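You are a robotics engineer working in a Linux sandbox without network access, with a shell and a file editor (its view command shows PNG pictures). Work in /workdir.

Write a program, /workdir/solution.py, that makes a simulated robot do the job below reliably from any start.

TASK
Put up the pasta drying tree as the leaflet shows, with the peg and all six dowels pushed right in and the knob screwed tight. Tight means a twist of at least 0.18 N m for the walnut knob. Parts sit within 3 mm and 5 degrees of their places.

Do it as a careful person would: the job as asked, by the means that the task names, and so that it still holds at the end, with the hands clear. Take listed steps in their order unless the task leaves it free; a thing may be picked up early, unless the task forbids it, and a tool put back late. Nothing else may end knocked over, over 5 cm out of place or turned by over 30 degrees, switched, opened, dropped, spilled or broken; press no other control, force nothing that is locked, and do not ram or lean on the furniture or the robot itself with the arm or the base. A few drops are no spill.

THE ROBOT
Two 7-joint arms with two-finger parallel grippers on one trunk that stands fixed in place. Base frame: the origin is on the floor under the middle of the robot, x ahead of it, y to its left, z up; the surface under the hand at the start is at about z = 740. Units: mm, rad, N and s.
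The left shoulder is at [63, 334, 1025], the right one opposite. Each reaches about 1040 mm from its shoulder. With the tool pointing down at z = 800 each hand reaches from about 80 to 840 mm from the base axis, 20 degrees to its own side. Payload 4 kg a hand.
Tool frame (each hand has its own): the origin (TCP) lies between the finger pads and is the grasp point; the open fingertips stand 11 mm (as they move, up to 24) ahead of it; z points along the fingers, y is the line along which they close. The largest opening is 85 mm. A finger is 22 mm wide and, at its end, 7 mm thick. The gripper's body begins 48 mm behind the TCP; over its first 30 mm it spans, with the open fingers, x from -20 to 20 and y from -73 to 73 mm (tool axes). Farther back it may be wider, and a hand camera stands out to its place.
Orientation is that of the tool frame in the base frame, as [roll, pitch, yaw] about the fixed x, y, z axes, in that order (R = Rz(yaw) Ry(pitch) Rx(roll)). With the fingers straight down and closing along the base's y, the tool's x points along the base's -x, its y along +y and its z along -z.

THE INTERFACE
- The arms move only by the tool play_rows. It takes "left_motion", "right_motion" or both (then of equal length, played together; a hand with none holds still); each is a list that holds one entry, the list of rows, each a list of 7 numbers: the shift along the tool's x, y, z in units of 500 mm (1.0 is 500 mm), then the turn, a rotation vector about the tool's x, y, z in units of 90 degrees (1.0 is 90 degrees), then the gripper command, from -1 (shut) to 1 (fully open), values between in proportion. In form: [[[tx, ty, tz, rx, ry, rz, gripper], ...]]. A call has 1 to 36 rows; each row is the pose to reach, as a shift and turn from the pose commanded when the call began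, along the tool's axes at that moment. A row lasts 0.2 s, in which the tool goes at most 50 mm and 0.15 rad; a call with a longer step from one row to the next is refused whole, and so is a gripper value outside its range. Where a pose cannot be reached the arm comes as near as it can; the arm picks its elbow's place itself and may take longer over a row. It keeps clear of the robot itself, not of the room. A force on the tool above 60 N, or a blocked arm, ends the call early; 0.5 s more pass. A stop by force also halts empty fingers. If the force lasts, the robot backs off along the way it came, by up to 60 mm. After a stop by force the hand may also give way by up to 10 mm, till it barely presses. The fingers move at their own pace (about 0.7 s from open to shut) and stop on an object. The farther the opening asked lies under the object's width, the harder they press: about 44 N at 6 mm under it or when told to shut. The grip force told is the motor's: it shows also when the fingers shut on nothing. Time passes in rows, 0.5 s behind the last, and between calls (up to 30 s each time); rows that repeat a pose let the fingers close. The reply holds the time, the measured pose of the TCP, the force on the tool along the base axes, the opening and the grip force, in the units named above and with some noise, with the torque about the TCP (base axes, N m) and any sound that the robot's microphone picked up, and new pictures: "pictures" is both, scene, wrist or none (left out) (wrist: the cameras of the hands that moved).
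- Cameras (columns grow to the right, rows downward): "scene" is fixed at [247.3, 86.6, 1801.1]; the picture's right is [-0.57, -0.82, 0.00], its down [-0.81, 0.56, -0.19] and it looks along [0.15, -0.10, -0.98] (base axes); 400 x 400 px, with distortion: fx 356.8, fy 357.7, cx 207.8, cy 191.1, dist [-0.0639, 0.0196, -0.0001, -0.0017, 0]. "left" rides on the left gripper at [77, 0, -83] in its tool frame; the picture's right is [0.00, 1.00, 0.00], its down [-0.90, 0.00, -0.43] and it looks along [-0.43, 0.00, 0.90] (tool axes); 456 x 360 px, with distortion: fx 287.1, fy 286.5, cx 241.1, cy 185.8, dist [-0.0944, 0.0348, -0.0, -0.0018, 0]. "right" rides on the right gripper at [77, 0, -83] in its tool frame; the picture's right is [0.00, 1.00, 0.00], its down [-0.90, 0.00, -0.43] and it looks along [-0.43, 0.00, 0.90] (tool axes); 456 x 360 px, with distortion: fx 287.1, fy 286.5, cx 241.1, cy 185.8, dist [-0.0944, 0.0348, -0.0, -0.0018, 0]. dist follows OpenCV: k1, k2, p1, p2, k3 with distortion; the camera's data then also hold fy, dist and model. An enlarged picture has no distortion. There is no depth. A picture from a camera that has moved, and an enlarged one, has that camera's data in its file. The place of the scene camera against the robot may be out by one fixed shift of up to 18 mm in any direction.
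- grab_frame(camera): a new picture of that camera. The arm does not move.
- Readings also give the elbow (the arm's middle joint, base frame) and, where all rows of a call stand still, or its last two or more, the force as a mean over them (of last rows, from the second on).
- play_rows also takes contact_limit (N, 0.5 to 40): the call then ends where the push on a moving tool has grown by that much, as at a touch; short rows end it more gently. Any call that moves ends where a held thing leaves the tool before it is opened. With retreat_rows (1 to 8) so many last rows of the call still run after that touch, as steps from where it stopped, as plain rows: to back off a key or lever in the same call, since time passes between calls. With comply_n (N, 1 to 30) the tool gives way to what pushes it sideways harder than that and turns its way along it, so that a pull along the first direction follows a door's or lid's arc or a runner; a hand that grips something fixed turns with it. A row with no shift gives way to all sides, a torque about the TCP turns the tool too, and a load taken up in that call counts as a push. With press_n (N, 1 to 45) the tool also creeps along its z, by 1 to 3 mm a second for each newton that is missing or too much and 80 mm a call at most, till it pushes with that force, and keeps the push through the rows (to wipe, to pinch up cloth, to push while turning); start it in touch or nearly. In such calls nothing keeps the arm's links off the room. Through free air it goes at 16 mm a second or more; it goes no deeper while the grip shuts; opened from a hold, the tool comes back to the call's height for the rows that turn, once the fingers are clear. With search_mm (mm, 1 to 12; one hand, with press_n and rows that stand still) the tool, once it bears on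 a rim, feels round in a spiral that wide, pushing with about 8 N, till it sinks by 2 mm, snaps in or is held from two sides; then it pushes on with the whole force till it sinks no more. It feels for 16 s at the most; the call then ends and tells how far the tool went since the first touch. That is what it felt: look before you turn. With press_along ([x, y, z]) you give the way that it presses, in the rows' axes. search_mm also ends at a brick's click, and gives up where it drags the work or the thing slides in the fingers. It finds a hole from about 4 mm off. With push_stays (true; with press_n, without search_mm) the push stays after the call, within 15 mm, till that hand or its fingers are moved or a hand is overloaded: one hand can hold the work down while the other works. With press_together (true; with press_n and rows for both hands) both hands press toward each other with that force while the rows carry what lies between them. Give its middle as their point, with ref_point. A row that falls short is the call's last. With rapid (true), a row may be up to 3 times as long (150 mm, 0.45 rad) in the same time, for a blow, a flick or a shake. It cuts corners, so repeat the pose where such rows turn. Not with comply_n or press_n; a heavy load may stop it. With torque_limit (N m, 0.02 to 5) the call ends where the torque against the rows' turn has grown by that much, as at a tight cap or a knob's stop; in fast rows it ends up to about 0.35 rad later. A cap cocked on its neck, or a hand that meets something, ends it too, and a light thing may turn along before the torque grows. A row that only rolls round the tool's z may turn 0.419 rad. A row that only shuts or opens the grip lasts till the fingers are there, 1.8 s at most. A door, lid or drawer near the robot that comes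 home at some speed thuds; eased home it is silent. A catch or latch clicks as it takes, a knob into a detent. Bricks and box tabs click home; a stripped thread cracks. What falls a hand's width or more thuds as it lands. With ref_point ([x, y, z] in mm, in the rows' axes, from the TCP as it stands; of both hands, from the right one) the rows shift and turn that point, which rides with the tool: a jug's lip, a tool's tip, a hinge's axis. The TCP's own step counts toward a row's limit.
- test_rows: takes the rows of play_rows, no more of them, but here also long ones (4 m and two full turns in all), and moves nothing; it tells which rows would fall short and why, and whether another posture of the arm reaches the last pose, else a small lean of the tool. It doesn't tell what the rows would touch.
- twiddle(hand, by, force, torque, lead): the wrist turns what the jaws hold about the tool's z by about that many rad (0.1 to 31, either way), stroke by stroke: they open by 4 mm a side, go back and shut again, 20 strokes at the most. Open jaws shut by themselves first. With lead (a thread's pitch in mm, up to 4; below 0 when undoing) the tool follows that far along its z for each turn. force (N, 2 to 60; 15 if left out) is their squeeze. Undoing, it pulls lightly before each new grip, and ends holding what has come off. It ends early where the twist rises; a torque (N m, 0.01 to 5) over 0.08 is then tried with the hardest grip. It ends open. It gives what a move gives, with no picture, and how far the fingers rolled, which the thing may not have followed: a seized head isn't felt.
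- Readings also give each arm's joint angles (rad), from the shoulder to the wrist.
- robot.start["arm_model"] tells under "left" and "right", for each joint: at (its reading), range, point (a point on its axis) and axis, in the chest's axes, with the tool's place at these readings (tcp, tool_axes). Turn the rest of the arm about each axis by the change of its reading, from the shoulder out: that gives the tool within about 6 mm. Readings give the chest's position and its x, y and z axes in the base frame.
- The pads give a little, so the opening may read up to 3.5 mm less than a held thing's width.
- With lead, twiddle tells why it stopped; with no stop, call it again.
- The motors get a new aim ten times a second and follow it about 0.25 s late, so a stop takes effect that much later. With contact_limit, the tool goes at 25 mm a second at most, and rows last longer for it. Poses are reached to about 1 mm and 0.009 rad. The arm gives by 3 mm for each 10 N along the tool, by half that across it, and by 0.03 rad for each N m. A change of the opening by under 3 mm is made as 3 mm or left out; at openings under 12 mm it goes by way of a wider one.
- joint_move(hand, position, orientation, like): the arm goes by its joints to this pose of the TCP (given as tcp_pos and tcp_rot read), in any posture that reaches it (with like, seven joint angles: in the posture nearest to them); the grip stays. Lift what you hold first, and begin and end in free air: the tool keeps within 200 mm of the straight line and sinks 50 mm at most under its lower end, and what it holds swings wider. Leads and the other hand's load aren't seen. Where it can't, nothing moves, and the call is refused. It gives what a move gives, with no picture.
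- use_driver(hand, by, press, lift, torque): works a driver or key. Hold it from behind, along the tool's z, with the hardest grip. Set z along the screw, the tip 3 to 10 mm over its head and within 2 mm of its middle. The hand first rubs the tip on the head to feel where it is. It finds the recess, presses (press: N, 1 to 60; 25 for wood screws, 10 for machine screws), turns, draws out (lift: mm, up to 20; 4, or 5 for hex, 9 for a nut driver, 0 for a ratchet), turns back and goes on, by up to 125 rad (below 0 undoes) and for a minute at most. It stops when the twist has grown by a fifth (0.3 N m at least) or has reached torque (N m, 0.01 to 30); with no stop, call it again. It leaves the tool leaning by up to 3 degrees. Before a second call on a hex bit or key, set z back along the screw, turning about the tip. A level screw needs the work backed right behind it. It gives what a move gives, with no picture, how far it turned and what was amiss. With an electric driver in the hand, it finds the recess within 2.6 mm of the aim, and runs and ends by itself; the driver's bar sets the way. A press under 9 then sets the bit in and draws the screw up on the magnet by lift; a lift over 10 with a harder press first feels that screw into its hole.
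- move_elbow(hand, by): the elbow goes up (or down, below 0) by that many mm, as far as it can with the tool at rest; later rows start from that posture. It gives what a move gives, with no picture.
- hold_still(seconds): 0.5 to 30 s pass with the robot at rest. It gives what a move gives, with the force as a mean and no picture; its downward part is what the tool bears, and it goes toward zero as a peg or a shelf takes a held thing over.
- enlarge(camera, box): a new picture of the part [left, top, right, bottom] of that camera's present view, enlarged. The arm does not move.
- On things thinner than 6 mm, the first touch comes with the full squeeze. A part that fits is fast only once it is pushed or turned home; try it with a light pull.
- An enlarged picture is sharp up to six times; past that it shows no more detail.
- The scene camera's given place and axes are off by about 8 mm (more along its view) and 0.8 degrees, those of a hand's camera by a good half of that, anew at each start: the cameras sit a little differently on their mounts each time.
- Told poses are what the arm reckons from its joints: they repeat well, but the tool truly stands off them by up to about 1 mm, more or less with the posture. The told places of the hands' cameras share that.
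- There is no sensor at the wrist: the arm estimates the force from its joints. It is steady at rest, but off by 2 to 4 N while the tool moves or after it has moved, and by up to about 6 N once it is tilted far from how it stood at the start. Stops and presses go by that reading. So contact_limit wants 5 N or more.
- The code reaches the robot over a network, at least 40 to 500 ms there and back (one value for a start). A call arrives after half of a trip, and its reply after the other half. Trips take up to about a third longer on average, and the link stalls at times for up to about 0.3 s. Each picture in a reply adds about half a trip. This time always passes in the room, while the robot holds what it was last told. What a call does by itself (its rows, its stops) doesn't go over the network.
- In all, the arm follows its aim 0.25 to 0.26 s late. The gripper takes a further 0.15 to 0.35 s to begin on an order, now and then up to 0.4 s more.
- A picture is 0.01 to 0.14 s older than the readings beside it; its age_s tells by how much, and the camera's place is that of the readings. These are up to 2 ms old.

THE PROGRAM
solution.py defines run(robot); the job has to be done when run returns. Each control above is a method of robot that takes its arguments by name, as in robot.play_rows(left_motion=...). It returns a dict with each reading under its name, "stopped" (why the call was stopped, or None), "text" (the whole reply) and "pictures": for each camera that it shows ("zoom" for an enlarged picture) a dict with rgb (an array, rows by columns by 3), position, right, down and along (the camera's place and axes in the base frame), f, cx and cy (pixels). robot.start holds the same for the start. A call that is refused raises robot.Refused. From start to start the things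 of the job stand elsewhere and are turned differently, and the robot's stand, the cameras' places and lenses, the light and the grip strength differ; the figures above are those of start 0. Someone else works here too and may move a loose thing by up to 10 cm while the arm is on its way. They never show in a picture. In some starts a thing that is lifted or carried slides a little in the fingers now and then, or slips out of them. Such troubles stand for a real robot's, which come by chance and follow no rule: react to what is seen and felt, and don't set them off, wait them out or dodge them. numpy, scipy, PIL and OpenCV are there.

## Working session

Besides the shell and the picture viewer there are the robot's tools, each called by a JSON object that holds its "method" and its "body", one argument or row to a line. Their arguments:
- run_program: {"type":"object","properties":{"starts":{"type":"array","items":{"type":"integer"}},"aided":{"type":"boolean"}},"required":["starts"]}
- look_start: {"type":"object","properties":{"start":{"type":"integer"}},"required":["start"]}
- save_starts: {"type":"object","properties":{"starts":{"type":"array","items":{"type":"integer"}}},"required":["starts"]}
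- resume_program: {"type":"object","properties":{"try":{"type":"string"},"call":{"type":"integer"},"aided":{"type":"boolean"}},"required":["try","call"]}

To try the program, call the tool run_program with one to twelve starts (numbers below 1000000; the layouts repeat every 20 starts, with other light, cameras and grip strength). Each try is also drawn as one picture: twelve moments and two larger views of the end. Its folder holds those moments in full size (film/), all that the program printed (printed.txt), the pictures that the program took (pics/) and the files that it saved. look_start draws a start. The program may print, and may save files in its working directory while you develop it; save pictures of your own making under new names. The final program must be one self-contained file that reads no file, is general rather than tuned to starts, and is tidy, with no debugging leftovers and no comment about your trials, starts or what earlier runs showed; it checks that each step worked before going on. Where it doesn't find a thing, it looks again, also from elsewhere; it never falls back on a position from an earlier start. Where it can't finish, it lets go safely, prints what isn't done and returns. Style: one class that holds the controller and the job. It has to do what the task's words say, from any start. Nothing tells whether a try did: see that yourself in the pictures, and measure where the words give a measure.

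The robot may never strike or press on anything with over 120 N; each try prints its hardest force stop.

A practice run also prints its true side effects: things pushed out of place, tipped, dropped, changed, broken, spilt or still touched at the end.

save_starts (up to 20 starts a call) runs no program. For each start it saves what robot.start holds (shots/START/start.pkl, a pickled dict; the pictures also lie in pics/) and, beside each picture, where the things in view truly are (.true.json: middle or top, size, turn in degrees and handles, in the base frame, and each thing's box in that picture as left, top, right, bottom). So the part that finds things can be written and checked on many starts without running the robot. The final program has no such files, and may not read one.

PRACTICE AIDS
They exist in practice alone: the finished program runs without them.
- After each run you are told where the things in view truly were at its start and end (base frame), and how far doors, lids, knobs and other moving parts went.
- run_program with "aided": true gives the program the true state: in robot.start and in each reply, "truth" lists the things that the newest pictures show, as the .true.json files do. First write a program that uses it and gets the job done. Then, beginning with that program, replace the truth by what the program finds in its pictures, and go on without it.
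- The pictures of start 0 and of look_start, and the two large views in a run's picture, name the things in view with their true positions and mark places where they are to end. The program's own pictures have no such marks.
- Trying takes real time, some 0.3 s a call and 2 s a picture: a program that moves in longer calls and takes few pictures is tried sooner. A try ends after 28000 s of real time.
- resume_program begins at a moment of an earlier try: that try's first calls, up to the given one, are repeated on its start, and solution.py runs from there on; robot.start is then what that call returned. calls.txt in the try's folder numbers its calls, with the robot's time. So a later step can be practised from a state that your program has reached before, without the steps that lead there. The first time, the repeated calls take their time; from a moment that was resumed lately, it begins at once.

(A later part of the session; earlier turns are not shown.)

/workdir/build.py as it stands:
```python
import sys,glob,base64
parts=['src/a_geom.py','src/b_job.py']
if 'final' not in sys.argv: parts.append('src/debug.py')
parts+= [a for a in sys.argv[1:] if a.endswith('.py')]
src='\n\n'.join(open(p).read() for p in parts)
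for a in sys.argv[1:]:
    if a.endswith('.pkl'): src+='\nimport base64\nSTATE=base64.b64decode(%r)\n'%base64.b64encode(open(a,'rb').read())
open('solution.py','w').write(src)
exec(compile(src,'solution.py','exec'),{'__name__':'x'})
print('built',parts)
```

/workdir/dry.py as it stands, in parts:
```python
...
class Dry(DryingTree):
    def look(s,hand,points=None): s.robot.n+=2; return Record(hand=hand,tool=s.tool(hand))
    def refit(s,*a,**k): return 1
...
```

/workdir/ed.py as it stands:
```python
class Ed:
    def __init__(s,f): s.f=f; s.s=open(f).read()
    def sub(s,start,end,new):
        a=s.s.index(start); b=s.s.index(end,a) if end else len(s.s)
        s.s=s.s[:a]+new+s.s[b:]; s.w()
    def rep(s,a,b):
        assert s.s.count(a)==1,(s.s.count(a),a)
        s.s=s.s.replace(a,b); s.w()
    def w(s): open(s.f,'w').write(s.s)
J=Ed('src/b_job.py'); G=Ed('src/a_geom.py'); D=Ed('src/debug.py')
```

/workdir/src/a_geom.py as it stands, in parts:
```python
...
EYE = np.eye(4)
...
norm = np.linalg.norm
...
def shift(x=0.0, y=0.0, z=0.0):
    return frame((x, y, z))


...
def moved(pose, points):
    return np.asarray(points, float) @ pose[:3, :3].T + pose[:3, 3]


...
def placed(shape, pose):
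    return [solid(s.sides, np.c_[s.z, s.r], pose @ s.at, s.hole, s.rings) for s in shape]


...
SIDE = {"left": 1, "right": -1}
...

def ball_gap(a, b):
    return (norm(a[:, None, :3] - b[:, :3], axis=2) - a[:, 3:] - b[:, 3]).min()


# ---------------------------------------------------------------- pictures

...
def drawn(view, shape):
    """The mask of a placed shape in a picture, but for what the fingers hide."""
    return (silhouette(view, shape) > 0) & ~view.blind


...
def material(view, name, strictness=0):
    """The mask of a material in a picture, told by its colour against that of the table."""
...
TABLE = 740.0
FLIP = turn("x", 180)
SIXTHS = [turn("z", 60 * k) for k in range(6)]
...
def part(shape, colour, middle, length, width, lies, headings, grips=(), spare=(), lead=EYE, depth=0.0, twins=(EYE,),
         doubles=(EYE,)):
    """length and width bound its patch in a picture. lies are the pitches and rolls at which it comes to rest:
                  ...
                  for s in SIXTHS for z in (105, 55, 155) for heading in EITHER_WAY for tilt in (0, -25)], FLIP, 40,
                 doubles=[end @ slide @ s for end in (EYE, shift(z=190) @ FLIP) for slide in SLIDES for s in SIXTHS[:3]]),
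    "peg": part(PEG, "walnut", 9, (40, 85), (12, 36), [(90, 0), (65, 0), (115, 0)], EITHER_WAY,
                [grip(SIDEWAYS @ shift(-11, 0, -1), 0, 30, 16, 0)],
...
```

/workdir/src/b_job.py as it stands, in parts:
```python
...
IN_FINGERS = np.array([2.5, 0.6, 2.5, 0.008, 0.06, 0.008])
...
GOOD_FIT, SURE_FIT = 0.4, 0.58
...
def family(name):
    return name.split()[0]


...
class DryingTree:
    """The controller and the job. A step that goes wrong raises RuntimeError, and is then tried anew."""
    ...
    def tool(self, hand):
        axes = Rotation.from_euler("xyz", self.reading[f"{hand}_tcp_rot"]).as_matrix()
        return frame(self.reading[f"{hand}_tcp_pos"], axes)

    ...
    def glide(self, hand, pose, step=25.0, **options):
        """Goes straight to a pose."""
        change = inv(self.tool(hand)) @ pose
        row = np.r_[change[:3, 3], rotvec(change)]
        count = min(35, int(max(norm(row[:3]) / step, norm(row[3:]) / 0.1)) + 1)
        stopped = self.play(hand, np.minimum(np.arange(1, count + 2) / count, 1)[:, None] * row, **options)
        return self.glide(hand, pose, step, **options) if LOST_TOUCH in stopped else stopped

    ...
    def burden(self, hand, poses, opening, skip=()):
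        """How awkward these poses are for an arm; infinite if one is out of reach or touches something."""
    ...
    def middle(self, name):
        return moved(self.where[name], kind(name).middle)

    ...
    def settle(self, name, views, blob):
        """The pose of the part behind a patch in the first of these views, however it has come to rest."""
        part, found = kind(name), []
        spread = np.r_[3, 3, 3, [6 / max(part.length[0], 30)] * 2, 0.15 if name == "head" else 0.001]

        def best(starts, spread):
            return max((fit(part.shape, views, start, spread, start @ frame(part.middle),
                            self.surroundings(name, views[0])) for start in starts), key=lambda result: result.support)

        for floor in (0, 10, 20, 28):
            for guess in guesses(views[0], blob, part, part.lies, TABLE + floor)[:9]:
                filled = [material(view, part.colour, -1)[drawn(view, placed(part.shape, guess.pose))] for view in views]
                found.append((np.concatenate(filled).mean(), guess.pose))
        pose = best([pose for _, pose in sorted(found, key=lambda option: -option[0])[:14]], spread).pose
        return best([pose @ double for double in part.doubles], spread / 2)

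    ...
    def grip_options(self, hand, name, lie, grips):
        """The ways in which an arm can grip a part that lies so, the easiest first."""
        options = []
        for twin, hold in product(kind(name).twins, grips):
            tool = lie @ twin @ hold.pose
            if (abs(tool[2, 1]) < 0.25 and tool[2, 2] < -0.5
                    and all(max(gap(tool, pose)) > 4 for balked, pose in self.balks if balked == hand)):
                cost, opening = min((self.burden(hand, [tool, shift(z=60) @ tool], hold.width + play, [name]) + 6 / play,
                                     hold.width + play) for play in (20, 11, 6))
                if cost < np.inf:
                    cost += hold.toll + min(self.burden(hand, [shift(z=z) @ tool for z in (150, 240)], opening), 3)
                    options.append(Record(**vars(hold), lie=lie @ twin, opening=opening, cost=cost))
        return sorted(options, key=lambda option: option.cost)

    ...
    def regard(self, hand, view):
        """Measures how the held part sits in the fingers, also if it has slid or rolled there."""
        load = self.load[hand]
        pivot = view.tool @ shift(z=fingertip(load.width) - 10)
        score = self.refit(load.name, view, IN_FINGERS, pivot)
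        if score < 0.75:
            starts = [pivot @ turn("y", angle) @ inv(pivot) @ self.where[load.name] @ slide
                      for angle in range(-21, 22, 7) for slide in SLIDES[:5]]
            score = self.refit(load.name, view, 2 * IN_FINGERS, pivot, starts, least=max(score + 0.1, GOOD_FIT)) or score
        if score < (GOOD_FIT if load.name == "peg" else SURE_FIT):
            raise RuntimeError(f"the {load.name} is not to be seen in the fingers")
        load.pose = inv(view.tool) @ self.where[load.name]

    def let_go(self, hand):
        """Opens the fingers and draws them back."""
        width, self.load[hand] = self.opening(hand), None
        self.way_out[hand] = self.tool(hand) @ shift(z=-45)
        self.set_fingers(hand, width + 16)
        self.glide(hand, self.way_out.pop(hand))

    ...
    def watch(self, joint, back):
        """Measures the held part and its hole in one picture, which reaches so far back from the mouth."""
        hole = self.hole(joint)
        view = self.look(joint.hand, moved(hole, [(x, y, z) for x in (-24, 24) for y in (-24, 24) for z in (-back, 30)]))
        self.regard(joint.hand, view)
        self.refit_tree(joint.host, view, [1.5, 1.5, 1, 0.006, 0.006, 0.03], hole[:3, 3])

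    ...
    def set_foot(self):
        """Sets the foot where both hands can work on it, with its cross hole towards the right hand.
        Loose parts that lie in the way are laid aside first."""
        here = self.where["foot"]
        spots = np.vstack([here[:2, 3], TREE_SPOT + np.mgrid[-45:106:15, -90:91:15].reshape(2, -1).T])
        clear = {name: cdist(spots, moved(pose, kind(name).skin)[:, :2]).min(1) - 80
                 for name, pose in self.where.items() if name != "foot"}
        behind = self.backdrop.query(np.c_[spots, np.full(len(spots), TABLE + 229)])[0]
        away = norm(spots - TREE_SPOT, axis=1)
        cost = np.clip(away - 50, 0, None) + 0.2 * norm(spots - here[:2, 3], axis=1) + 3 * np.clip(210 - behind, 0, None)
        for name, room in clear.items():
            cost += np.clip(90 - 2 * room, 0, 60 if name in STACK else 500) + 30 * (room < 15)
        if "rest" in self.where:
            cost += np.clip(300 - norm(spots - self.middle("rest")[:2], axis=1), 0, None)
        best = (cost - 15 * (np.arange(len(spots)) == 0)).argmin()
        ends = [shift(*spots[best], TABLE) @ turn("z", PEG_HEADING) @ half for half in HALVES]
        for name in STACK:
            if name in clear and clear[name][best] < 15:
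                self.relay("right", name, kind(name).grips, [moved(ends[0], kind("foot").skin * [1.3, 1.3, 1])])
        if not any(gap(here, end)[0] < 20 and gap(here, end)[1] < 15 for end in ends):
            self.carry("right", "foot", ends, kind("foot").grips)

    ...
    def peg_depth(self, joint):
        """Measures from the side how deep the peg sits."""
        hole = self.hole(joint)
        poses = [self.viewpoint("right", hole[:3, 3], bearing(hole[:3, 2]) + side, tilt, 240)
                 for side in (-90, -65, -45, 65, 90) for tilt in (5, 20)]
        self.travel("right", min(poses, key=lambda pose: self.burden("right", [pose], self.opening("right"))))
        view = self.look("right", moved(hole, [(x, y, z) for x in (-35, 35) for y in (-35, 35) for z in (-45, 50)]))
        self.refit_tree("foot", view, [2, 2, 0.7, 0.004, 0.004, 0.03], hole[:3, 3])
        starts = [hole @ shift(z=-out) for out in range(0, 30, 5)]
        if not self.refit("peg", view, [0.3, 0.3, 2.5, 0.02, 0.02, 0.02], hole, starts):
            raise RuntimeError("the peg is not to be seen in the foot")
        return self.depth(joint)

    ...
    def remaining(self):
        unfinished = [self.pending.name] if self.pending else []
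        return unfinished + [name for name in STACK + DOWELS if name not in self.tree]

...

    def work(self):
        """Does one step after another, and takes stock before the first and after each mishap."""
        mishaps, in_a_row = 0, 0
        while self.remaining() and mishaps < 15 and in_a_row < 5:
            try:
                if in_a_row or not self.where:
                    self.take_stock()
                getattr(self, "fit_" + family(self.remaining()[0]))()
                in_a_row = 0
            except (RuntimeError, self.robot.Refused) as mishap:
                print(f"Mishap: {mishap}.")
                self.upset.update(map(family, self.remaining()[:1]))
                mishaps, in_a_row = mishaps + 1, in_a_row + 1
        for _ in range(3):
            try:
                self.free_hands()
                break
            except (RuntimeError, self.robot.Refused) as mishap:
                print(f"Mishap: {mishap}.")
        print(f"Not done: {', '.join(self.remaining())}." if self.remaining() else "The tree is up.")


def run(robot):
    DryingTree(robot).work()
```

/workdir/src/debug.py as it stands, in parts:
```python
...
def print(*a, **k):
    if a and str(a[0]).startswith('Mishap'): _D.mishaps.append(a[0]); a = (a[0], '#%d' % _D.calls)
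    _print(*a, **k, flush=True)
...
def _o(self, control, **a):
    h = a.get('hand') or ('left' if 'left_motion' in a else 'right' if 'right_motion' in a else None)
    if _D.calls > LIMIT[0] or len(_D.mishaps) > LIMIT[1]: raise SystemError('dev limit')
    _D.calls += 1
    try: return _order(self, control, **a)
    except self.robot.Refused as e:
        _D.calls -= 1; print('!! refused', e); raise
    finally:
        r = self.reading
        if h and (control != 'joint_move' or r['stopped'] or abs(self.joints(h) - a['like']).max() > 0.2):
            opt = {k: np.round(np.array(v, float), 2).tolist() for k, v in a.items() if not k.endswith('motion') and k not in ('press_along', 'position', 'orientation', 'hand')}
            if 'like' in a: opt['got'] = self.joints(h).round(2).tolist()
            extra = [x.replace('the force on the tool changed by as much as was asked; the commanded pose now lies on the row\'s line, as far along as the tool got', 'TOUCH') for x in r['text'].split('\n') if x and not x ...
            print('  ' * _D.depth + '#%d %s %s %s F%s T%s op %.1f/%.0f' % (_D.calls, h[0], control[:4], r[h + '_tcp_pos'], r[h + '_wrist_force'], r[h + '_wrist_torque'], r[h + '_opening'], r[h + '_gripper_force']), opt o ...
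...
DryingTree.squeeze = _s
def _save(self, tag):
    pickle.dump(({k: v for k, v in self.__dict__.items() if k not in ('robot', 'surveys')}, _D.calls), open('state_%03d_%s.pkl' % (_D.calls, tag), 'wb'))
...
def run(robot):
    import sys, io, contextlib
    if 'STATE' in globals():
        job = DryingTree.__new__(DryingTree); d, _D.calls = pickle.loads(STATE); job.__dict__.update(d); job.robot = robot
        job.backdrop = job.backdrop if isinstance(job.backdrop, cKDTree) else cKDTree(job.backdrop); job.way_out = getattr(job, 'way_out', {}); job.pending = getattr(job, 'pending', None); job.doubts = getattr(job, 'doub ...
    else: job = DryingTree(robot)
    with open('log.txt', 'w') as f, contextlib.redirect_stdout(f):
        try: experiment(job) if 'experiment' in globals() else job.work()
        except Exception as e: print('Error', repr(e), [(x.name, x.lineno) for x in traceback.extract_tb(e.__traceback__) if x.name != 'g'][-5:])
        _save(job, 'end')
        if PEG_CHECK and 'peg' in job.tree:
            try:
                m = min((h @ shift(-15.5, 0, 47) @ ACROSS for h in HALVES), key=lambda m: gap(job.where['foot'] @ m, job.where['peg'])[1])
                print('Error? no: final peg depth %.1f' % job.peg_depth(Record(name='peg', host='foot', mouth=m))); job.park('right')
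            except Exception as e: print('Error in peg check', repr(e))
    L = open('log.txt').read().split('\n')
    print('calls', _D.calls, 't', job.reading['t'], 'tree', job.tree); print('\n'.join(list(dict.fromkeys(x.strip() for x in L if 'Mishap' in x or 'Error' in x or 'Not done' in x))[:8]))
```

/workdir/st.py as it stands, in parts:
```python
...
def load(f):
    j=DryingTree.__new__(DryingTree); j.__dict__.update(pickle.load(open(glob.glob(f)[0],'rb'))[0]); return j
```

```bash
cd /workdir && python3 - <<'E'
from ed import *
G.sub("def ball_gap(a, b):","# ---------------------------------------------------------------- pictures","")
G.rep('''                 doubles=[end @ slide @ s for end in (EYE, shift(z=190) @ FLIP) for slide in SLIDES for s in SIXTHS[:3]]),''',
'''                 doubles=[end @ slide @ s for end in (EYE, shift(z=190) @ FLIP)
                          for slide in SLIDES for s in SIXTHS[:3]]),''')
J.rep('''                filled = [material(view, part.colour, -1)[drawn(view, placed(part.shape, guess.pose))] for view in views]
''','''                body = placed(part.shape, guess.pose)
                filled = [material(view, part.colour, -1)[drawn(view, body)] for view in views]
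''')
J.rep('''                cost, opening = min((self.burden(hand, [tool, shift(z=60) @ tool], hold.width + play, [name]) + 6 / play,
                                     hold.width + play) for play in (20, 11, 6))
''','''                poses = [tool, shift(z=60) @ tool]
                cost, opening = min((self.burden(hand, poses, hold.width + play, [name]) + 6 / play, hold.width + play)
                                    for play in (20, 11, 6))
''')
J.rep('''            score = self.refit(load.name, view, 2 * IN_FINGERS, pivot, starts, least=max(score + 0.1, GOOD_FIT)) or score
''','''            least = max(score + 0.1, GOOD_FIT)
            score = self.refit(load.name, view, 2 * IN_FINGERS, pivot, starts, least=least) or score
''')
J.rep('''        view = self.look(joint.hand, moved(hole, [(x, y, z) for x in (-24, 24) for y in (-24, 24) for z in (-back, 30)]))
''','''        view = self.look(joint.hand, moved(hole, list(product((-24, 24), (-24, 24), (-back, 30)))))
''')
J.rep('''moved(hole, [(x, y, z) for x in (-35, 35) for y in (-35, 35) for z in (-45, 50)])''','''moved(hole, list(product((-35, 35), (-35, 35), (-45, 50))))''')
J.rep('''        cost = np.clip(away - 50, 0, None) + 0.2 * norm(spots - here[:2, 3], axis=1) + 3 * np.clip(210 - behind, 0, None)
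''','''        cost = np.maximum(away - 50, 0) + 0.2 * norm(spots - here[:2, 3], axis=1) + 3 * np.maximum(210 - behind, 0)
''')
J.rep('''            cost += np.clip(300 - norm(spots - self.middle("rest")[:2], axis=1), 0, None)''','''            cost += np.maximum(300 - norm(spots - self.middle("rest")[:2], axis=1), 0)''')
J.sub('''    def work(self):''','''def run(robot):''','''    def next_step(self):
        getattr(self, "fit_" + family(self.remaining()[0]))()

    def lower_loads(self):
        """Lowers what the hands still hold till it touches, and lets go."""
        for hand in SIDE:
            if self.load[hand]:
                self.glide(hand, shift(z=TABLE - self.tool(hand)[2, 3]) @ self.tool(hand), step=5, contact_limit=6)
                self.let_go(hand)

    def succeeds(self, step):
        try:
            step()
        except Exception as mishap:
            print(f"Mishap: {mishap}.")
            return False
        return True

    def work(self):
        """Does one step after another, and takes stock before the first and after each mishap."""
        mishaps, in_a_row = 0, 0
        while self.remaining() and mishaps < 15 and in_a_row < 5:
            informed = self.where and not in_a_row or self.succeeds(self.take_stock)
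            if informed and self.succeeds(self.next_step):
                in_a_row = 0
            else:
                self.upset.update(map(family, self.remaining()[:1]))
                mishaps, in_a_row = mishaps + 1, in_a_row + 1
        if not any(self.succeeds(self.free_hands) for _ in range(3)):
            self.succeeds(self.lower_loads)
        print(f"Not done: {', '.join(self.remaining())}." if self.remaining() else "The tree is up.")


''')
D.rep("raise SystemError('dev limit')","raise KeyboardInterrupt('dev limit')")
D.rep("        except Exception as e: print('Error', repr(e), [(x.name","        except (Exception, KeyboardInterrupt) as e: print('Error', repr(e), [(x.name")
D.rep("def _save(self, tag):",'''_succ = DryingTree.succeeds
def _su(self, step):
    def traced():
        try: step()
        except Exception as e:
            if not isinstance(e, RuntimeError): print('Error', repr(e), [(x.name, x.lineno) for x in traceback.extract_tb(e.__traceback__) if x.name != 'g'][-5:])
            raise
    return _succ(self, traced)
DryingTree.succeeds = _su
def _save(self, tag):''')
E
sed -n '/^def ball_chain/,/^WIDTH/p' src/a_geom.py; python3 build.py && python3 dry.py 1 2 9
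```

```text
def ball_chain(a, b, radius):
    count = int(norm(np.subtract(b, a)) / radius) + 2
    return np.c_[np.linspace(a, b, count), np.full(count, float(radius))]


# ---------------------------------------------------------------- pictures

WIDTH, HEIGHT = 456, 360
built ['src/a_geom.py', 'src/b_job.py', 'src/debug.py']
2 14s 394 [380. -53.] The tree is up. ['post toll']
9 49s 433 [485.  35.] The tree is up. ['relay peg']
```

{"method": "run_program", "body": {
  "starts": [32,33,34,35,36,37,38,39,40,41,42,43]
}}

```text
start 32: the program ran to its end; ended at 1890 s after 717 calls; force stops 0; side effects: none; picture: runs/039_start32/film.png
truly, at the start (base frame, mm): marble foot middle [414.0, -72.0, 773.0], turned -136.0 degrees; beech post middle [535.0, -367.0, 751.0], turned -14.0 degrees; walnut peg middle [379.0, -285.0, 748.0], turned 6.0 degrees; walnut head middle [607.0, -93.0, 753.0], turned 42.0 degrees; beech dowel middle [536.0, 302.0, 761.0], turned -31.0 degrees; beech dowel middle [518.0, 273.0, 761.0], turned -31.0 degrees; beech dowel middle [501.0, 244.0, 761.0], turned -31.0 degrees; beech dowel middle [483.0, 214.0, 761.0], turned -31.0 degrees; beech dowel middle [466.0, 185.0, 761.0], turned -31.0 degrees; beech dowel middle [448.0, 156.0, 761.0], turned -31.0 degrees; walnut knob middle [452.0, -235.0, 754.0], turned 67.0 degrees; dowel rest middle [492.0, 228.0, 750.0], turned -121.0 degrees; leaflet middle [809.0, -73.0, 873.0], turned -80.0 degrees
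truly, at the end (base frame, mm): marble foot middle [416.0, -69.0, 773.0], turned -103.0 degrees; beech post middle [416.0, -70.0, 880.0], turned -103.0 degrees; walnut peg middle [423.0, -71.0, 787.0], turned 76.0 degrees; walnut head middle [416.0, -70.0, 969.0], turned -164.0 degrees; beech dowel middle [391.0, 12.0, 969.0], turned -73.0 degrees; beech dowel middle [475.0, -8.0, 969.0], turned -134.0 degrees; beech dowel middle [499.0, -89.0, 970.0], turned -13.0 degrees; beech dowel middle [441.0, -151.0, 969.0], turned -72.0 degrees; beech dowel middle [358.0, -132.0, 969.0], turned -133.0 degrees; beech dowel middle [333.0, -51.0, 969.0], turned 167.0 degrees; walnut knob middle [416.0, -70.0, 996.0], turned -83.0 degrees
calls 715 t 1889.3 tree ['foot', 'post', 'peg', 'head', 'knob', 'dowel 5', 'dowel 1', 'dowel 3', 'dowel 4', 'dowel 6', 'dowel 2']

start 33: the program ran to its end; ended at 1138 s after 427 calls; force stops 0; side effects: none; picture: runs/039_start33/film.png
truly, at the start (base frame, mm): marble foot middle [531.0, 109.0, 773.0], turned 75.0 degrees; beech post middle [570.0, -153.0, 751.0], turned -2.0 degrees; walnut peg middle [485.0, -45.0, 748.0], turned 108.0 degrees; walnut head middle [647.0, -104.0, 753.0], turned 180.0 degrees; beech dowel middle [528.0, 510.0, 761.0], turned 10.0 degrees; beech dowel middle [534.0, 477.0, 761.0], turned 10.0 degrees; beech dowel middle [540.0, 443.0, 761.0], turned 10.0 degrees; beech dowel middle [546.0, 410.0, 761.0], turned 10.0 degrees; beech dowel middle [552.0, 376.0, 761.0], turned 10.0 degrees; beech dowel middle [558.0, 343.0, 761.0], turned 10.0 degrees; walnut knob middle [628.0, -196.0, 754.0], turned 101.0 degrees; dowel rest middle [543.0, 426.0, 750.0], turned -80.0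 degrees
truly, at the end (base frame, mm): marble foot middle [454.0, 84.0, 773.0], turned 24.0 degrees; beech post middle [454.0, 84.0, 880.0], turned -156.0 degrees; walnut peg middle [457.0, 78.0, 787.0], turned 24.0 degrees; walnut head middle [661.0, -50.0, 769.0], turned 163.0 degrees; beech dowel middle [528.0, 510.0, 761.0], turned 10.0 degrees; beech dowel middle [534.0, 477.0, 761.0], turned 10.0 degrees; beech dowel middle [540.0, 443.0, 761.0], turned 10.0 degrees; beech dowel middle [546.0, 410.0, 761.0], turned 10.0 degrees; beech dowel middle [552.0, 376.0, 761.0], turned 10.0 degrees; beech dowel middle [558.0, 343.0, 761.0], turned 10.0 degrees; walnut knob middle [628.0, -196.0, 754.0], turned 101.0 degrees
calls 423 t 1137.9 tree ['foot', 'post', 'peg']
Mishap: the post has left the fingers. #85
Mishap: the head has left the fingers. #240
Error Refused('1.0470588235294116 is not a number from -1 to 1') [('play', 669), ('_o', 1809), ('order', 642), ('call', 67), ('_answer', 53)]
Mishap: 1.0470588235294116 is not a number from -1 to 1. #284
Mishap: 1.0470588235294116 is not a number from -1 to 1. #329
Mishap: 1.0470588235294116 is not a number from -1 to 1. #374
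Mishap: 1.0470588235294116 is not a number from -1 to 1. #419
Not done: head, knob, dowel 1, dowel 2, dowel 3, dowel 4, dowel 5, dowel 6. #423

start 34: the program ran to its end; ended at 1565 s after 613 calls; force stops 0; side effects: none; picture: runs/039_start34/film.png
truly, at the start (base frame, mm): marble foot middle [498.0, 34.0, 773.0], turned -151.0 degrees; beech post middle [481.0, -239.0, 751.0], turned 21.0 degrees; walnut peg middle [285.0, -158.0, 748.0], turned 109.0 degrees; walnut head middle [645.0, -137.0, 753.0], turned 82.0 degrees; beech dowel middle [366.0, 405.0, 761.0], turned 4.0 degrees; beech dowel middle [368.0, 371.0, 761.0], turned 4.0 degrees; beech dowel middle [370.0, 337.0, 761.0], turned 4.0 degrees; beech dowel middle [373.0, 303.0, 761.0], turned 4.0 degrees; beech dowel middle [375.0, 269.0, 761.0], turned 4.0 degrees; beech dowel middle [378.0, 235.0, 761.0], turned 4.0 degrees; walnut knob middle [264.0, -289.0, 754.0], turned 168.0 degrees; dowel rest middle [372.0, 319.0, 750.0], turned -86.0 degrees
truly, at the end (base frame, mm): marble foot middle [501.0, 41.0, 773.0], turned -104.0 degrees; beech post middle [501.0, 41.0, 880.0], turned -104.0 degrees; walnut peg middle [508.0, 39.0, 787.0], turned 77.0 degrees; walnut head middle [501.0, 41.0, 969.0], turned 75.0 degrees; beech dowel middle [478.0, 123.0, 969.0], turned 106.0 degrees; beech dowel middle [561.0, 101.0, 970.0], turned 45.0 degrees; beech dowel middle [583.0, 20.0, 970.0], turned -14.0 degrees; beech dowel middle [523.0, -41.0, 969.0], turned -75.0 degrees; beech dowel middle [440.0, -19.0, 970.0], turned -136.0 degrees; beech dowel middle [419.0, 62.0, 969.0], turned 165.0 degrees; walnut knob middle [501.0, 41.0, 996.0], turned 138.0 degrees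; dowel rest middle [372.0, 320.0, 750.0], turned -86.0 degrees
calls 613 t 1564.8 tree ['foot', 'post', 'peg', 'head', 'knob', 'dowel 2', 'dowel 4', 'dowel 1', 'dowel 3', 'dowel 6', 'dowel 5']

start 35: the program ran to its end; ended at 834 s after 280 calls; force stops 7, the hardest at 78 N; side effects: none; picture: runs/039_start35/film.png
truly, at the start (base frame, mm): marble foot middle [636.0, -106.0, 773.0], turned -80.0 degrees; beech post middle [722.0, -359.0, 751.0], turned -25.0 degrees; walnut peg middle [501.0, -118.0, 748.0], turned -33.0 degrees; walnut head middle [458.0, -427.0, 753.0], turned -136.0 degrees; beech dowel middle [618.0, 258.0, 761.0], turned -16.0 degrees; beech dowel middle [609.0, 225.0, 761.0], turned -16.0 degrees; beech dowel middle [600.0, 192.0, 761.0], turned -16.0 degrees; beech dowel middle [591.0, 159.0, 761.0], turned -16.0 degrees; beech dowel middle [582.0, 126.0, 761.0], turned -16.0 degrees; beech dowel middle [572.0, 94.0, 761.0], turned -16.0 degrees; walnut knob middle [430.0, -244.0, 754.0], turned 71.0 degrees; dowel rest middle [595.0, 175.0, 750.0], turned -106.0 degrees
truly, at the end (base frame, mm): marble foot middle [458.0, -255.0, 773.0], turned -180.0 degrees; walnut peg middle [491.0, -75.0, 748.0], turned 170.0 degrees; walnut head middle [458.0, -427.0, 753.0], turned -136.0 degrees; beech dowel middle [618.0, 258.0, 761.0], turned -16.0 degrees; beech dowel middle [609.0, 225.0, 761.0], turned -16.0 degrees; beech dowel middle [600.0, 192.0, 761.0], turned -16.0 degrees; beech dowel middle [591.0, 159.0, 761.0], turned -16.0 degrees; beech dowel middle [582.0, 126.0, 761.0], turned -16.0 degrees; beech dowel middle [572.0, 94.0, 761.0], turned -16.0 degrees; walnut knob middle [363.0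, -272.0, 754.0], turned 20.0 degrees; dowel rest middle [595.0, 175.0, 750.0], turned -106.0 degrees
calls 280 t 834.3 tree ['foot', 'post']
Mishap: the foot has left the fingers. #46
Mishap: the foot is not where it was. #157
Mishap: the right hand was stopped on its way: stopped (right hand): the force on the tool passed its limit at 61 N (the readings are from after the stop); the commanded pose is now the measured one. #215
Mishap: the right hand was stopped on its way: stopped (right hand): the force on the tool passed its limit at 65 N (the readings are from after the stop); the commanded pose is now the measured one. #271
Mishap: the right hand was stopped on its way: stopped (right hand): the force on the tool passed its limit at 75 N (the readings are from after the stop); the commanded pose is now the measured one. #273
Mishap: the right hand was stopped on its way: stopped (right hand): the force on the tool passed its limit at 77 N (the readings are from after the stop); the commanded pose is now the measured one. #274
Mishap: the right hand was stopped on its way: stopped (right hand): the force on the tool passed its limit at 78 N (the readings are from after the stop); the commanded pose is now the measured one. #275
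Mishap: the right hand was stopped on its way: stopped (right hand): the force on the tool passed its limit at 74 N (the readings are from after the stop); the commanded pose is now the measured one. #276 #280

start 36: the program ran to its end; ended at 1332 s after 509 calls; force stops 0; side effects: none; picture: runs/039_start36/film.png
truly, at the start (base frame, mm): marble foot middle [336.0, 45.0, 773.0], turned -164.0 degrees; beech post middle [567.0, -304.0, 751.0], turned 19.0 degrees; walnut peg middle [309.0, -287.0, 748.0], turned 85.0 degrees; walnut head middle [500.0, -58.0, 753.0], turned -89.0 degrees; beech dowel middle [503.0, 397.0, 761.0], turned -20.0 degrees; beech dowel middle [491.0, 366.0, 761.0], turned -20.0 degrees; beech dowel middle [479.0, 334.0, 761.0], turned -20.0 degrees; beech dowel middle [468.0, 302.0, 761.0], turned -20.0 degrees; beech dowel middle [456.0, 270.0, 761.0], turned -20.0 degrees; beech dowel middle [444.0, 238.0, 761.0], turned -20.0 degrees; walnut knob middle [382.0, -394.0, 754.0], turned -80.0 degrees; dowel rest middle [473.0, 317.0, 750.0], turned -110.0 degrees; leaflet middle [757.0, 14.0, 873.0], turned -90.0 degrees
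truly, at the end (base frame, mm): marble foot middle [337.0, 57.0, 773.0], turned -104.0 degrees; beech post middle [337.0, 57.0, 880.0], turned -104.0 degrees; walnut peg middle [343.0, 55.0, 787.0], turned 75.0 degrees; walnut head middle [337.0, 57.0, 969.0], turned 136.0 degrees; beech dowel middle [314.0, 138.0, 969.0], turned -74.0 degrees; beech dowel middle [396.0, 118.0, 970.0], turned 46.0 degrees; beech dowel middle [419.0, 35.0, 969.0], turned -15.0 degrees; beech dowel middle [360.0, -25.0, 969.0], turned -74.0 degrees; beech dowel middle [278.0, -5.0, 969.0], turned -134.0 degrees; beech dowel middle [254.0, 76.0, 969.0], turned 167.0 degrees; walnut knob middle [337.0, 57.0, 996.0], turned 127.0 degrees; dowel rest middle [474.0, 318.0, 750.0], turned -110.0 degrees
calls 503 t 1331.7 tree ['foot', 'post', 'peg', 'head', 'knob', 'dowel 2', 'dowel 1', 'dowel 3', 'dowel 4', 'dowel 6', 'dowel 5']

start 37: the program ran to its end; ended at 1387 s after 576 calls; force stops 0; side effects: none; picture: runs/039_start37/film.png
truly, at the start (base frame, mm): marble foot middle [620.0, 22.0, 773.0], turned -138.0 degrees; beech post middle [680.0, -226.0, 751.0], turned 7.0 degrees; walnut peg middle [429.0, -160.0, 748.0], turned -147.0 degrees; walnut head middle [565.0, -196.0, 753.0], turned 43.0 degrees; beech dowel middle [507.0, 360.0, 761.0], turned -19.0 degrees; beech dowel middle [496.0, 328.0, 761.0], turned -19.0 degrees; beech dowel middle [485.0, 296.0, 761.0], turned -19.0 degrees; beech dowel middle [473.0, 264.0, 761.0], turned -19.0 degrees; beech dowel middle [462.0, 232.0, 761.0], turned -19.0 degrees; beech dowel middle [451.0, 200.0, 761.0], turned -19.0 degrees; walnut knob middle [432.0, -363.0, 754.0], turned -55.0 degrees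; dowel rest middle [479.0, 280.0, 750.0], turned -109.0 degrees
truly, at the end (base frame, mm): marble foot middle [516.0, -19.0, 773.0], turned -103.0 degrees; beech post middle [516.0, -19.0, 880.0], turned -104.0 degrees; walnut peg middle [523.0, -20.0, 787.0], turned 77.0 degrees; walnut head middle [516.0, -19.0, 969.0], turned -105.0 degrees; beech dowel middle [493.0, 63.0, 969.0], turned -74.0 degrees; beech dowel middle [576.0, 42.0, 968.0], turned 45.0 degrees; beech dowel middle [598.0, -40.0, 969.0], turned -15.0 degrees; beech dowel middle [538.0, -101.0, 970.0], turned -75.0 degrees; beech dowel middle [456.0, -79.0, 969.0], turned -135.0 degrees; beech dowel middle [434.0, 2.0, 968.0], turned 166.0 degrees; walnut knob middle [516.0, -19.0, 996.0], turned 66.0 degrees
calls 574 t 1386.7 tree ['foot', 'post', 'peg', 'head', 'knob', 'dowel 4', 'dowel 3', 'dowel 2', 'dowel 1', 'dowel 6', 'dowel 5']

start 38: the program ran to its end; ended at 1684 s after 658 calls; force stops 0; side effects: none; picture: runs/039_start38/film.png
truly, at the start (base frame, mm): marble foot middle [496.0, 124.0, 773.0], turned -132.0 degrees; beech post middle [553.0, -134.0, 751.0], turned -8.0 degrees; walnut peg middle [297.0, -21.0, 748.0], turned 87.0 degrees; walnut head middle [378.0, -257.0, 753.0], turned 73.0 degrees; beech dowel middle [435.0, 463.0, 761.0], turned 29.0 degrees; beech dowel middle [452.0, 433.0, 761.0], turned 29.0 degrees; beech dowel middle [468.0, 403.0, 761.0], turned 29.0 degrees; beech dowel middle [485.0, 373.0, 761.0], turned 29.0 degrees; beech dowel middle [501.0, 344.0, 761.0], turned 29.0 degrees; beech dowel middle [517.0, 314.0, 761.0], turned 29.0 degrees; walnut knob middle [352.0, -111.0, 754.0], turned 105.0 degrees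; dowel rest middle [477.0, 388.0, 750.0], turned -61.0 degrees
truly, at the end (base frame, mm): marble foot middle [458.0, 36.0, 773.0], turned -103.0 degrees; beech post middle [458.0, 36.0, 880.0], turned -103.0 degrees; walnut peg middle [465.0, 35.0, 787.0], turned 77.0 degrees; walnut head middle [458.0, 36.0, 969.0], turned 76.0 degrees; beech dowel middle [434.0, 118.0, 970.0], turned 107.0 degrees; beech dowel middle [517.0, 98.0, 970.0], turned 47.0 degrees; beech dowel middle [541.0, 17.0, 968.0], turned -13.0 degrees; beech dowel middle [482.0, -45.0, 970.0], turned -74.0 degrees; beech dowel middle [400.0, -25.0, 969.0], turned 46.0 degrees; beech dowel middle [376.0, 57.0, 969.0], turned -14.0 degrees; walnut knob middle [458.0, 36.0, 996.0], turned -22.0 degrees; dowel rest middle [478.0, 387.0, 750.0], turned -62.0 degrees
calls 657 t 1683.9 tree ['foot', 'post', 'peg', 'head', 'knob', 'dowel 5', 'dowel 1', 'dowel 2', 'dowel 4', 'dowel 6', 'dowel 3']

start 39: the program ran to its end; ended at 1363 s after 604 calls; force stops 0; side effects: none; picture: runs/039_start39/film.png
truly, at the start (base frame, mm): marble foot middle [499.0, -37.0, 773.0], turned -100.0 degrees; beech post middle [515.0, -388.0, 751.0], turned -19.0 degrees; walnut peg middle [430.0, -237.0, 748.0], turned -98.0 degrees; walnut head middle [337.0, -162.0, 753.0], turned -154.0 degrees; beech dowel middle [470.0, 347.0, 761.0], turned 4.0 degrees; beech dowel middle [472.0, 313.0, 761.0], turned 4.0 degrees; beech dowel middle [475.0, 279.0, 761.0], turned 4.0 degrees; beech dowel middle [477.0, 245.0, 761.0], turned 4.0 degrees; beech dowel middle [479.0, 211.0, 761.0], turned 4.0 degrees; beech dowel middle [482.0, 177.0, 761.0], turned 4.0 degrees; walnut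 knob middle [636.0, -332.0, 754.0], turned 57.0 degrees; dowel rest middle [476.0, 262.0, 750.0], turned -86.0 degrees; leaflet middle [745.0, 64.0, 873.0], turned -86.0 degrees
truly, at the end (base frame, mm): marble foot middle [500.0, -34.0, 773.0], turned -103.0 degrees; beech post middle [500.0, -34.0, 880.0], turned -105.0 degrees; walnut peg middle [507.0, -35.0, 787.0], turned 76.0 degrees; walnut head middle [500.0, -34.0, 969.0], turned -45.0 degrees; beech dowel middle [478.0, 48.0, 970.0], turned 106.0 degrees; beech dowel middle [561.0, 26.0, 968.0], turned 45.0 degrees; beech dowel middle [582.0, -56.0, 970.0], turned -15.0 degrees; beech dowel middle [523.0, -116.0, 969.0], turned -74.0 degrees; beech dowel middle [440.0, -93.0, 969.0], turned -136.0 degrees; beech dowel middle [418.0, -12.0, 969.0], turned -14.0 degrees; walnut knob middle [500.0, -34.0, 996.0], turned -179.0 degrees
calls 603 t 1362.9 tree ['foot', 'post', 'peg', 'head', 'knob', 'dowel 4', 'dowel 1', 'dowel 3', 'dowel 2', 'dowel 5', 'dowel 6']

start 40: the program ran to its end; ended at 1278 s after 542 calls; force stops 0; side effects: none; picture: runs/039_start40/film.png
truly, at the start (base frame, mm): marble foot middle [521.0, -22.0, 773.0], turned -9.0 degrees; beech post middle [633.0, -284.0, 751.0], turned 9.0 degrees; walnut peg middle [473.0, -151.0, 748.0], turned -90.0 degrees; walnut head middle [390.0, -310.0, 753.0], turned 130.0 degrees; beech dowel middle [351.0, 300.0, 761.0], turned 5.0 degrees; beech dowel middle [354.0, 266.0, 761.0], turned 5.0 degrees; beech dowel middle [357.0, 233.0, 761.0], turned 5.0 degrees; beech dowel middle [360.0, 199.0, 761.0], turned 5.0 degrees; beech dowel middle [363.0, 165.0, 761.0], turned 5.0 degrees; beech dowel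 middle [365.0, 131.0, 761.0], turned 5.0 degrees; walnut knob middle [381.0, -102.0, 754.0], turned -141.0 degrees; dowel rest middle [358.0, 215.0, 750.0], turned -85.0 degrees; leaflet middle [856.0, -99.0, 873.0], turned -109.0 degrees
truly, at the end (base frame, mm): marble foot middle [527.0, -15.0, 773.0], turned 76.0 degrees; beech post middle [527.0, -15.0, 880.0], turned -105.0 degrees; walnut peg middle [534.0, -17.0, 787.0], turned 75.0 degrees; walnut head middle [527.0, -15.0, 969.0], turned -44.0 degrees; beech dowel middle [504.0, 66.0, 970.0], turned 106.0 degrees; beech dowel middle [585.0, 47.0, 969.0], turned 47.0 degrees; beech dowel middle [610.0, -35.0, 970.0], turned -13.0 degrees; beech dowel middle [550.0, -97.0, 969.0], turned -75.0 degrees; beech dowel middle [469.0, -77.0, 970.0], turned -133.0 degrees; beech dowel middle [445.0, 5.0, 968.0], turned 166.0 degrees; walnut knob middle [527.0, -15.0, 996.0], turned 62.0 degrees; dowel rest middle [358.0, 217.0, 750.0], turned -85.0 degrees
calls 541 t 1277.5 tree ['foot', 'post', 'peg', 'head', 'knob', 'dowel 3', 'dowel 2', 'dowel 5', 'dowel 1', 'dowel 6', 'dowel 4']

start 41: the program ran to its end; ended at 1459 s after 589 calls; force stops 0; side effects: none; picture: runs/039_start41/film.png
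truly, at the start (base frame, mm): marble foot middle [450.0, 19.0, 773.0], turned -92.0 degrees; beech post middle [615.0, -192.0, 751.0], turned 8.0 degrees; walnut peg middle [291.0, -19.0, 748.0], turned 21.0 degrees; walnut head middle [340.0, -276.0, 753.0], turned 167.0 degrees; beech dowel middle [587.0, 406.0, 761.0], turned -38.0 degrees; beech dowel middle [567.0, 379.0, 761.0], turned -38.0 degrees; beech dowel middle [546.0, 352.0, 761.0], turned -38.0 degrees; beech dowel middle [525.0, 325.0, 761.0], turned -38.0 degrees; beech dowel middle [504.0, 299.0, 761.0], turned -38.0 degrees; beech dowel middle [483.0, 272.0, 761.0], turned -38.0 degrees; walnut knob middle [470.0, -128.0, 754.0], turned -101.0 degrees; dowel rest middle [535.0, 338.0, 750.0], turned -128.0 degrees
truly, at the end (base frame, mm): marble foot middle [455.0, 23.0, 773.0], turned -103.0 degrees; beech post middle [455.0, 23.0, 880.0], turned -103.0 degrees; walnut peg middle [462.0, 21.0, 787.0], turned 77.0 degrees; walnut head middle [455.0, 23.0, 969.0], turned 16.0 degrees; beech dowel middle [432.0, 105.0, 970.0], turned -74.0 degrees; beech dowel middle [514.0, 85.0, 969.0], turned -133.0 degrees; beech dowel middle [538.0, 2.0, 970.0], turned 166.0 degrees; beech dowel middle [479.0, -59.0, 970.0], turned 106.0 degrees; beech dowel middle [396.0, -38.0, 970.0], turned 46.0 degrees; beech dowel middle [373.0, 42.0, 969.0], turned 167.0 degrees; walnut knob middle [455.0, 23.0, 996.0], turned 28.0 degrees
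calls 584 t 1459.3 tree ['foot', 'post', 'peg', 'head', 'knob', 'dowel 3', 'dowel 1', 'dowel 4', 'dowel 5', 'dowel 6', 'dowel 2']
Mishap: the foot has left the fingers. #46 #584

start 42: the program ran to its end; ended at 1431 s after 610 calls; force stops 0; side effects: none; picture: runs/039_start42/film.png
truly, at the start (base frame, mm): marble foot middle [380.0, -53.0, 773.0], turned -166.0 degrees; beech post middle [417.0, -358.0, 751.0], turned 22.0 degrees; walnut peg middle [447.0, -201.0, 748.0], turned 34.0 degrees; walnut head middle [614.0, -59.0, 753.0], turned -110.0 degrees; beech dowel middle [567.0, 282.0, 761.0], turned -25.0 degrees; beech dowel middle [552.0, 251.0, 761.0], turned -25.0 degrees; beech dowel middle [538.0, 221.0, 761.0], turned -25.0 degrees; beech dowel middle [523.0, 190.0, 761.0], turned -25.0 degrees; beech dowel middle [508.0, 159.0, 761.0], turned -25.0 degrees; beech dowel middle [494.0, 129.0, 761.0], turned -25.0 degrees; walnut knob middle [547.0, -317.0, 754.0], turned 54.0 degrees; leaflet middle [821.0, -126.0, 873.0], turned -79.0 degrees; dowel rest middle [530.0, 205.0, 750.0], turned -115.0 degrees
truly, at the end (base frame, mm): marble foot middle [382.0, -47.0, 773.0], turned -103.0 degrees; beech post middle [382.0, -47.0, 880.0], turned -103.0 degrees; walnut peg middle [389.0, -49.0, 787.0], turned 77.0 degrees; walnut head middle [382.0, -47.0, 969.0], turned 77.0 degrees; beech dowel middle [359.0, 35.0, 971.0], turned -74.0 degrees; beech dowel middle [440.0, 15.0, 970.0], turned -133.0 degrees; beech dowel middle [465.0, -67.0, 970.0], turned 167.0 degrees; beech dowel middle [407.0, -129.0, 970.0], turned 107.0 degrees; beech dowel middle [324.0, -110.0, 969.0], turned 48.0 degrees; beech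 dowel middle [299.0, -29.0, 969.0], turned -13.0 degrees; walnut knob middle [382.0, -47.0, 996.0], turned 134.0 degrees
calls 606 t 1430.9 tree ['foot', 'post', 'peg', 'head', 'knob', 'dowel 5', 'dowel 1', 'dowel 3', 'dowel 2', 'dowel 6', 'dowel 4']

start 43: the program ran to its end; ended at 1462 s after 600 calls; force stops 0; side effects: none; picture: runs/039_start43/film.png
truly, at the start (base frame, mm): marble foot middle [429.0, 51.0, 773.0], turned 89.0 degrees; beech post middle [699.0, -193.0, 751.0], turned -1.0 degrees; walnut peg middle [420.0, -281.0, 748.0], turned 51.0 degrees; walnut head middle [577.0, -56.0, 753.0], turned 122.0 degrees; beech dowel middle [502.0, 347.0, 761.0], turned 7.0 degrees; beech dowel middle [506.0, 313.0, 761.0], turned 7.0 degrees; beech dowel middle [510.0, 279.0, 761.0], turned 7.0 degrees; beech dowel middle [514.0, 245.0, 761.0], turned 7.0 degrees; beech dowel middle [518.0, 212.0, 761.0], turned 7.0 degrees; beech dowel middle [522.0, 178.0, 761.0], turned 7.0 degrees; walnut knob middle [496.0, -162.0, 754.0], turned -93.0 degrees; dowel rest middle [512.0, 262.0, 750.0], turned -83.0 degrees
truly, at the end (base frame, mm): marble foot middle [426.0, -14.0, 773.0], turned 76.0 degrees; beech post middle [426.0, -14.0, 880.0], turned -104.0 degrees; walnut peg middle [433.0, -16.0, 787.0], turned 77.0 degrees; walnut head middle [426.0, -14.0, 969.0], turned -164.0 degrees; beech dowel middle [403.0, 68.0, 970.0], turned 106.0 degrees; beech dowel middle [484.0, 49.0, 970.0], turned 48.0 degrees; beech dowel middle [509.0, -35.0, 970.0], turned -14.0 degrees; beech dowel middle [450.0, -96.0, 969.0], turned 106.0 degrees; beech dowel middle [367.0, -76.0, 969.0], turned 46.0 degrees; beech dowel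 middle [344.0, 6.0, 968.0], turned -14.0 degrees; walnut knob middle [426.0, -14.0, 996.0], turned 137.0 degrees
calls 596 t 1462.4 tree ['foot', 'post', 'peg', 'head', 'knob', 'dowel 6', 'dowel 2', 'dowel 3', 'dowel 1', 'dowel 5', 'dowel 4']
Mishap: the foot is not where it was seen. #61 #596
```

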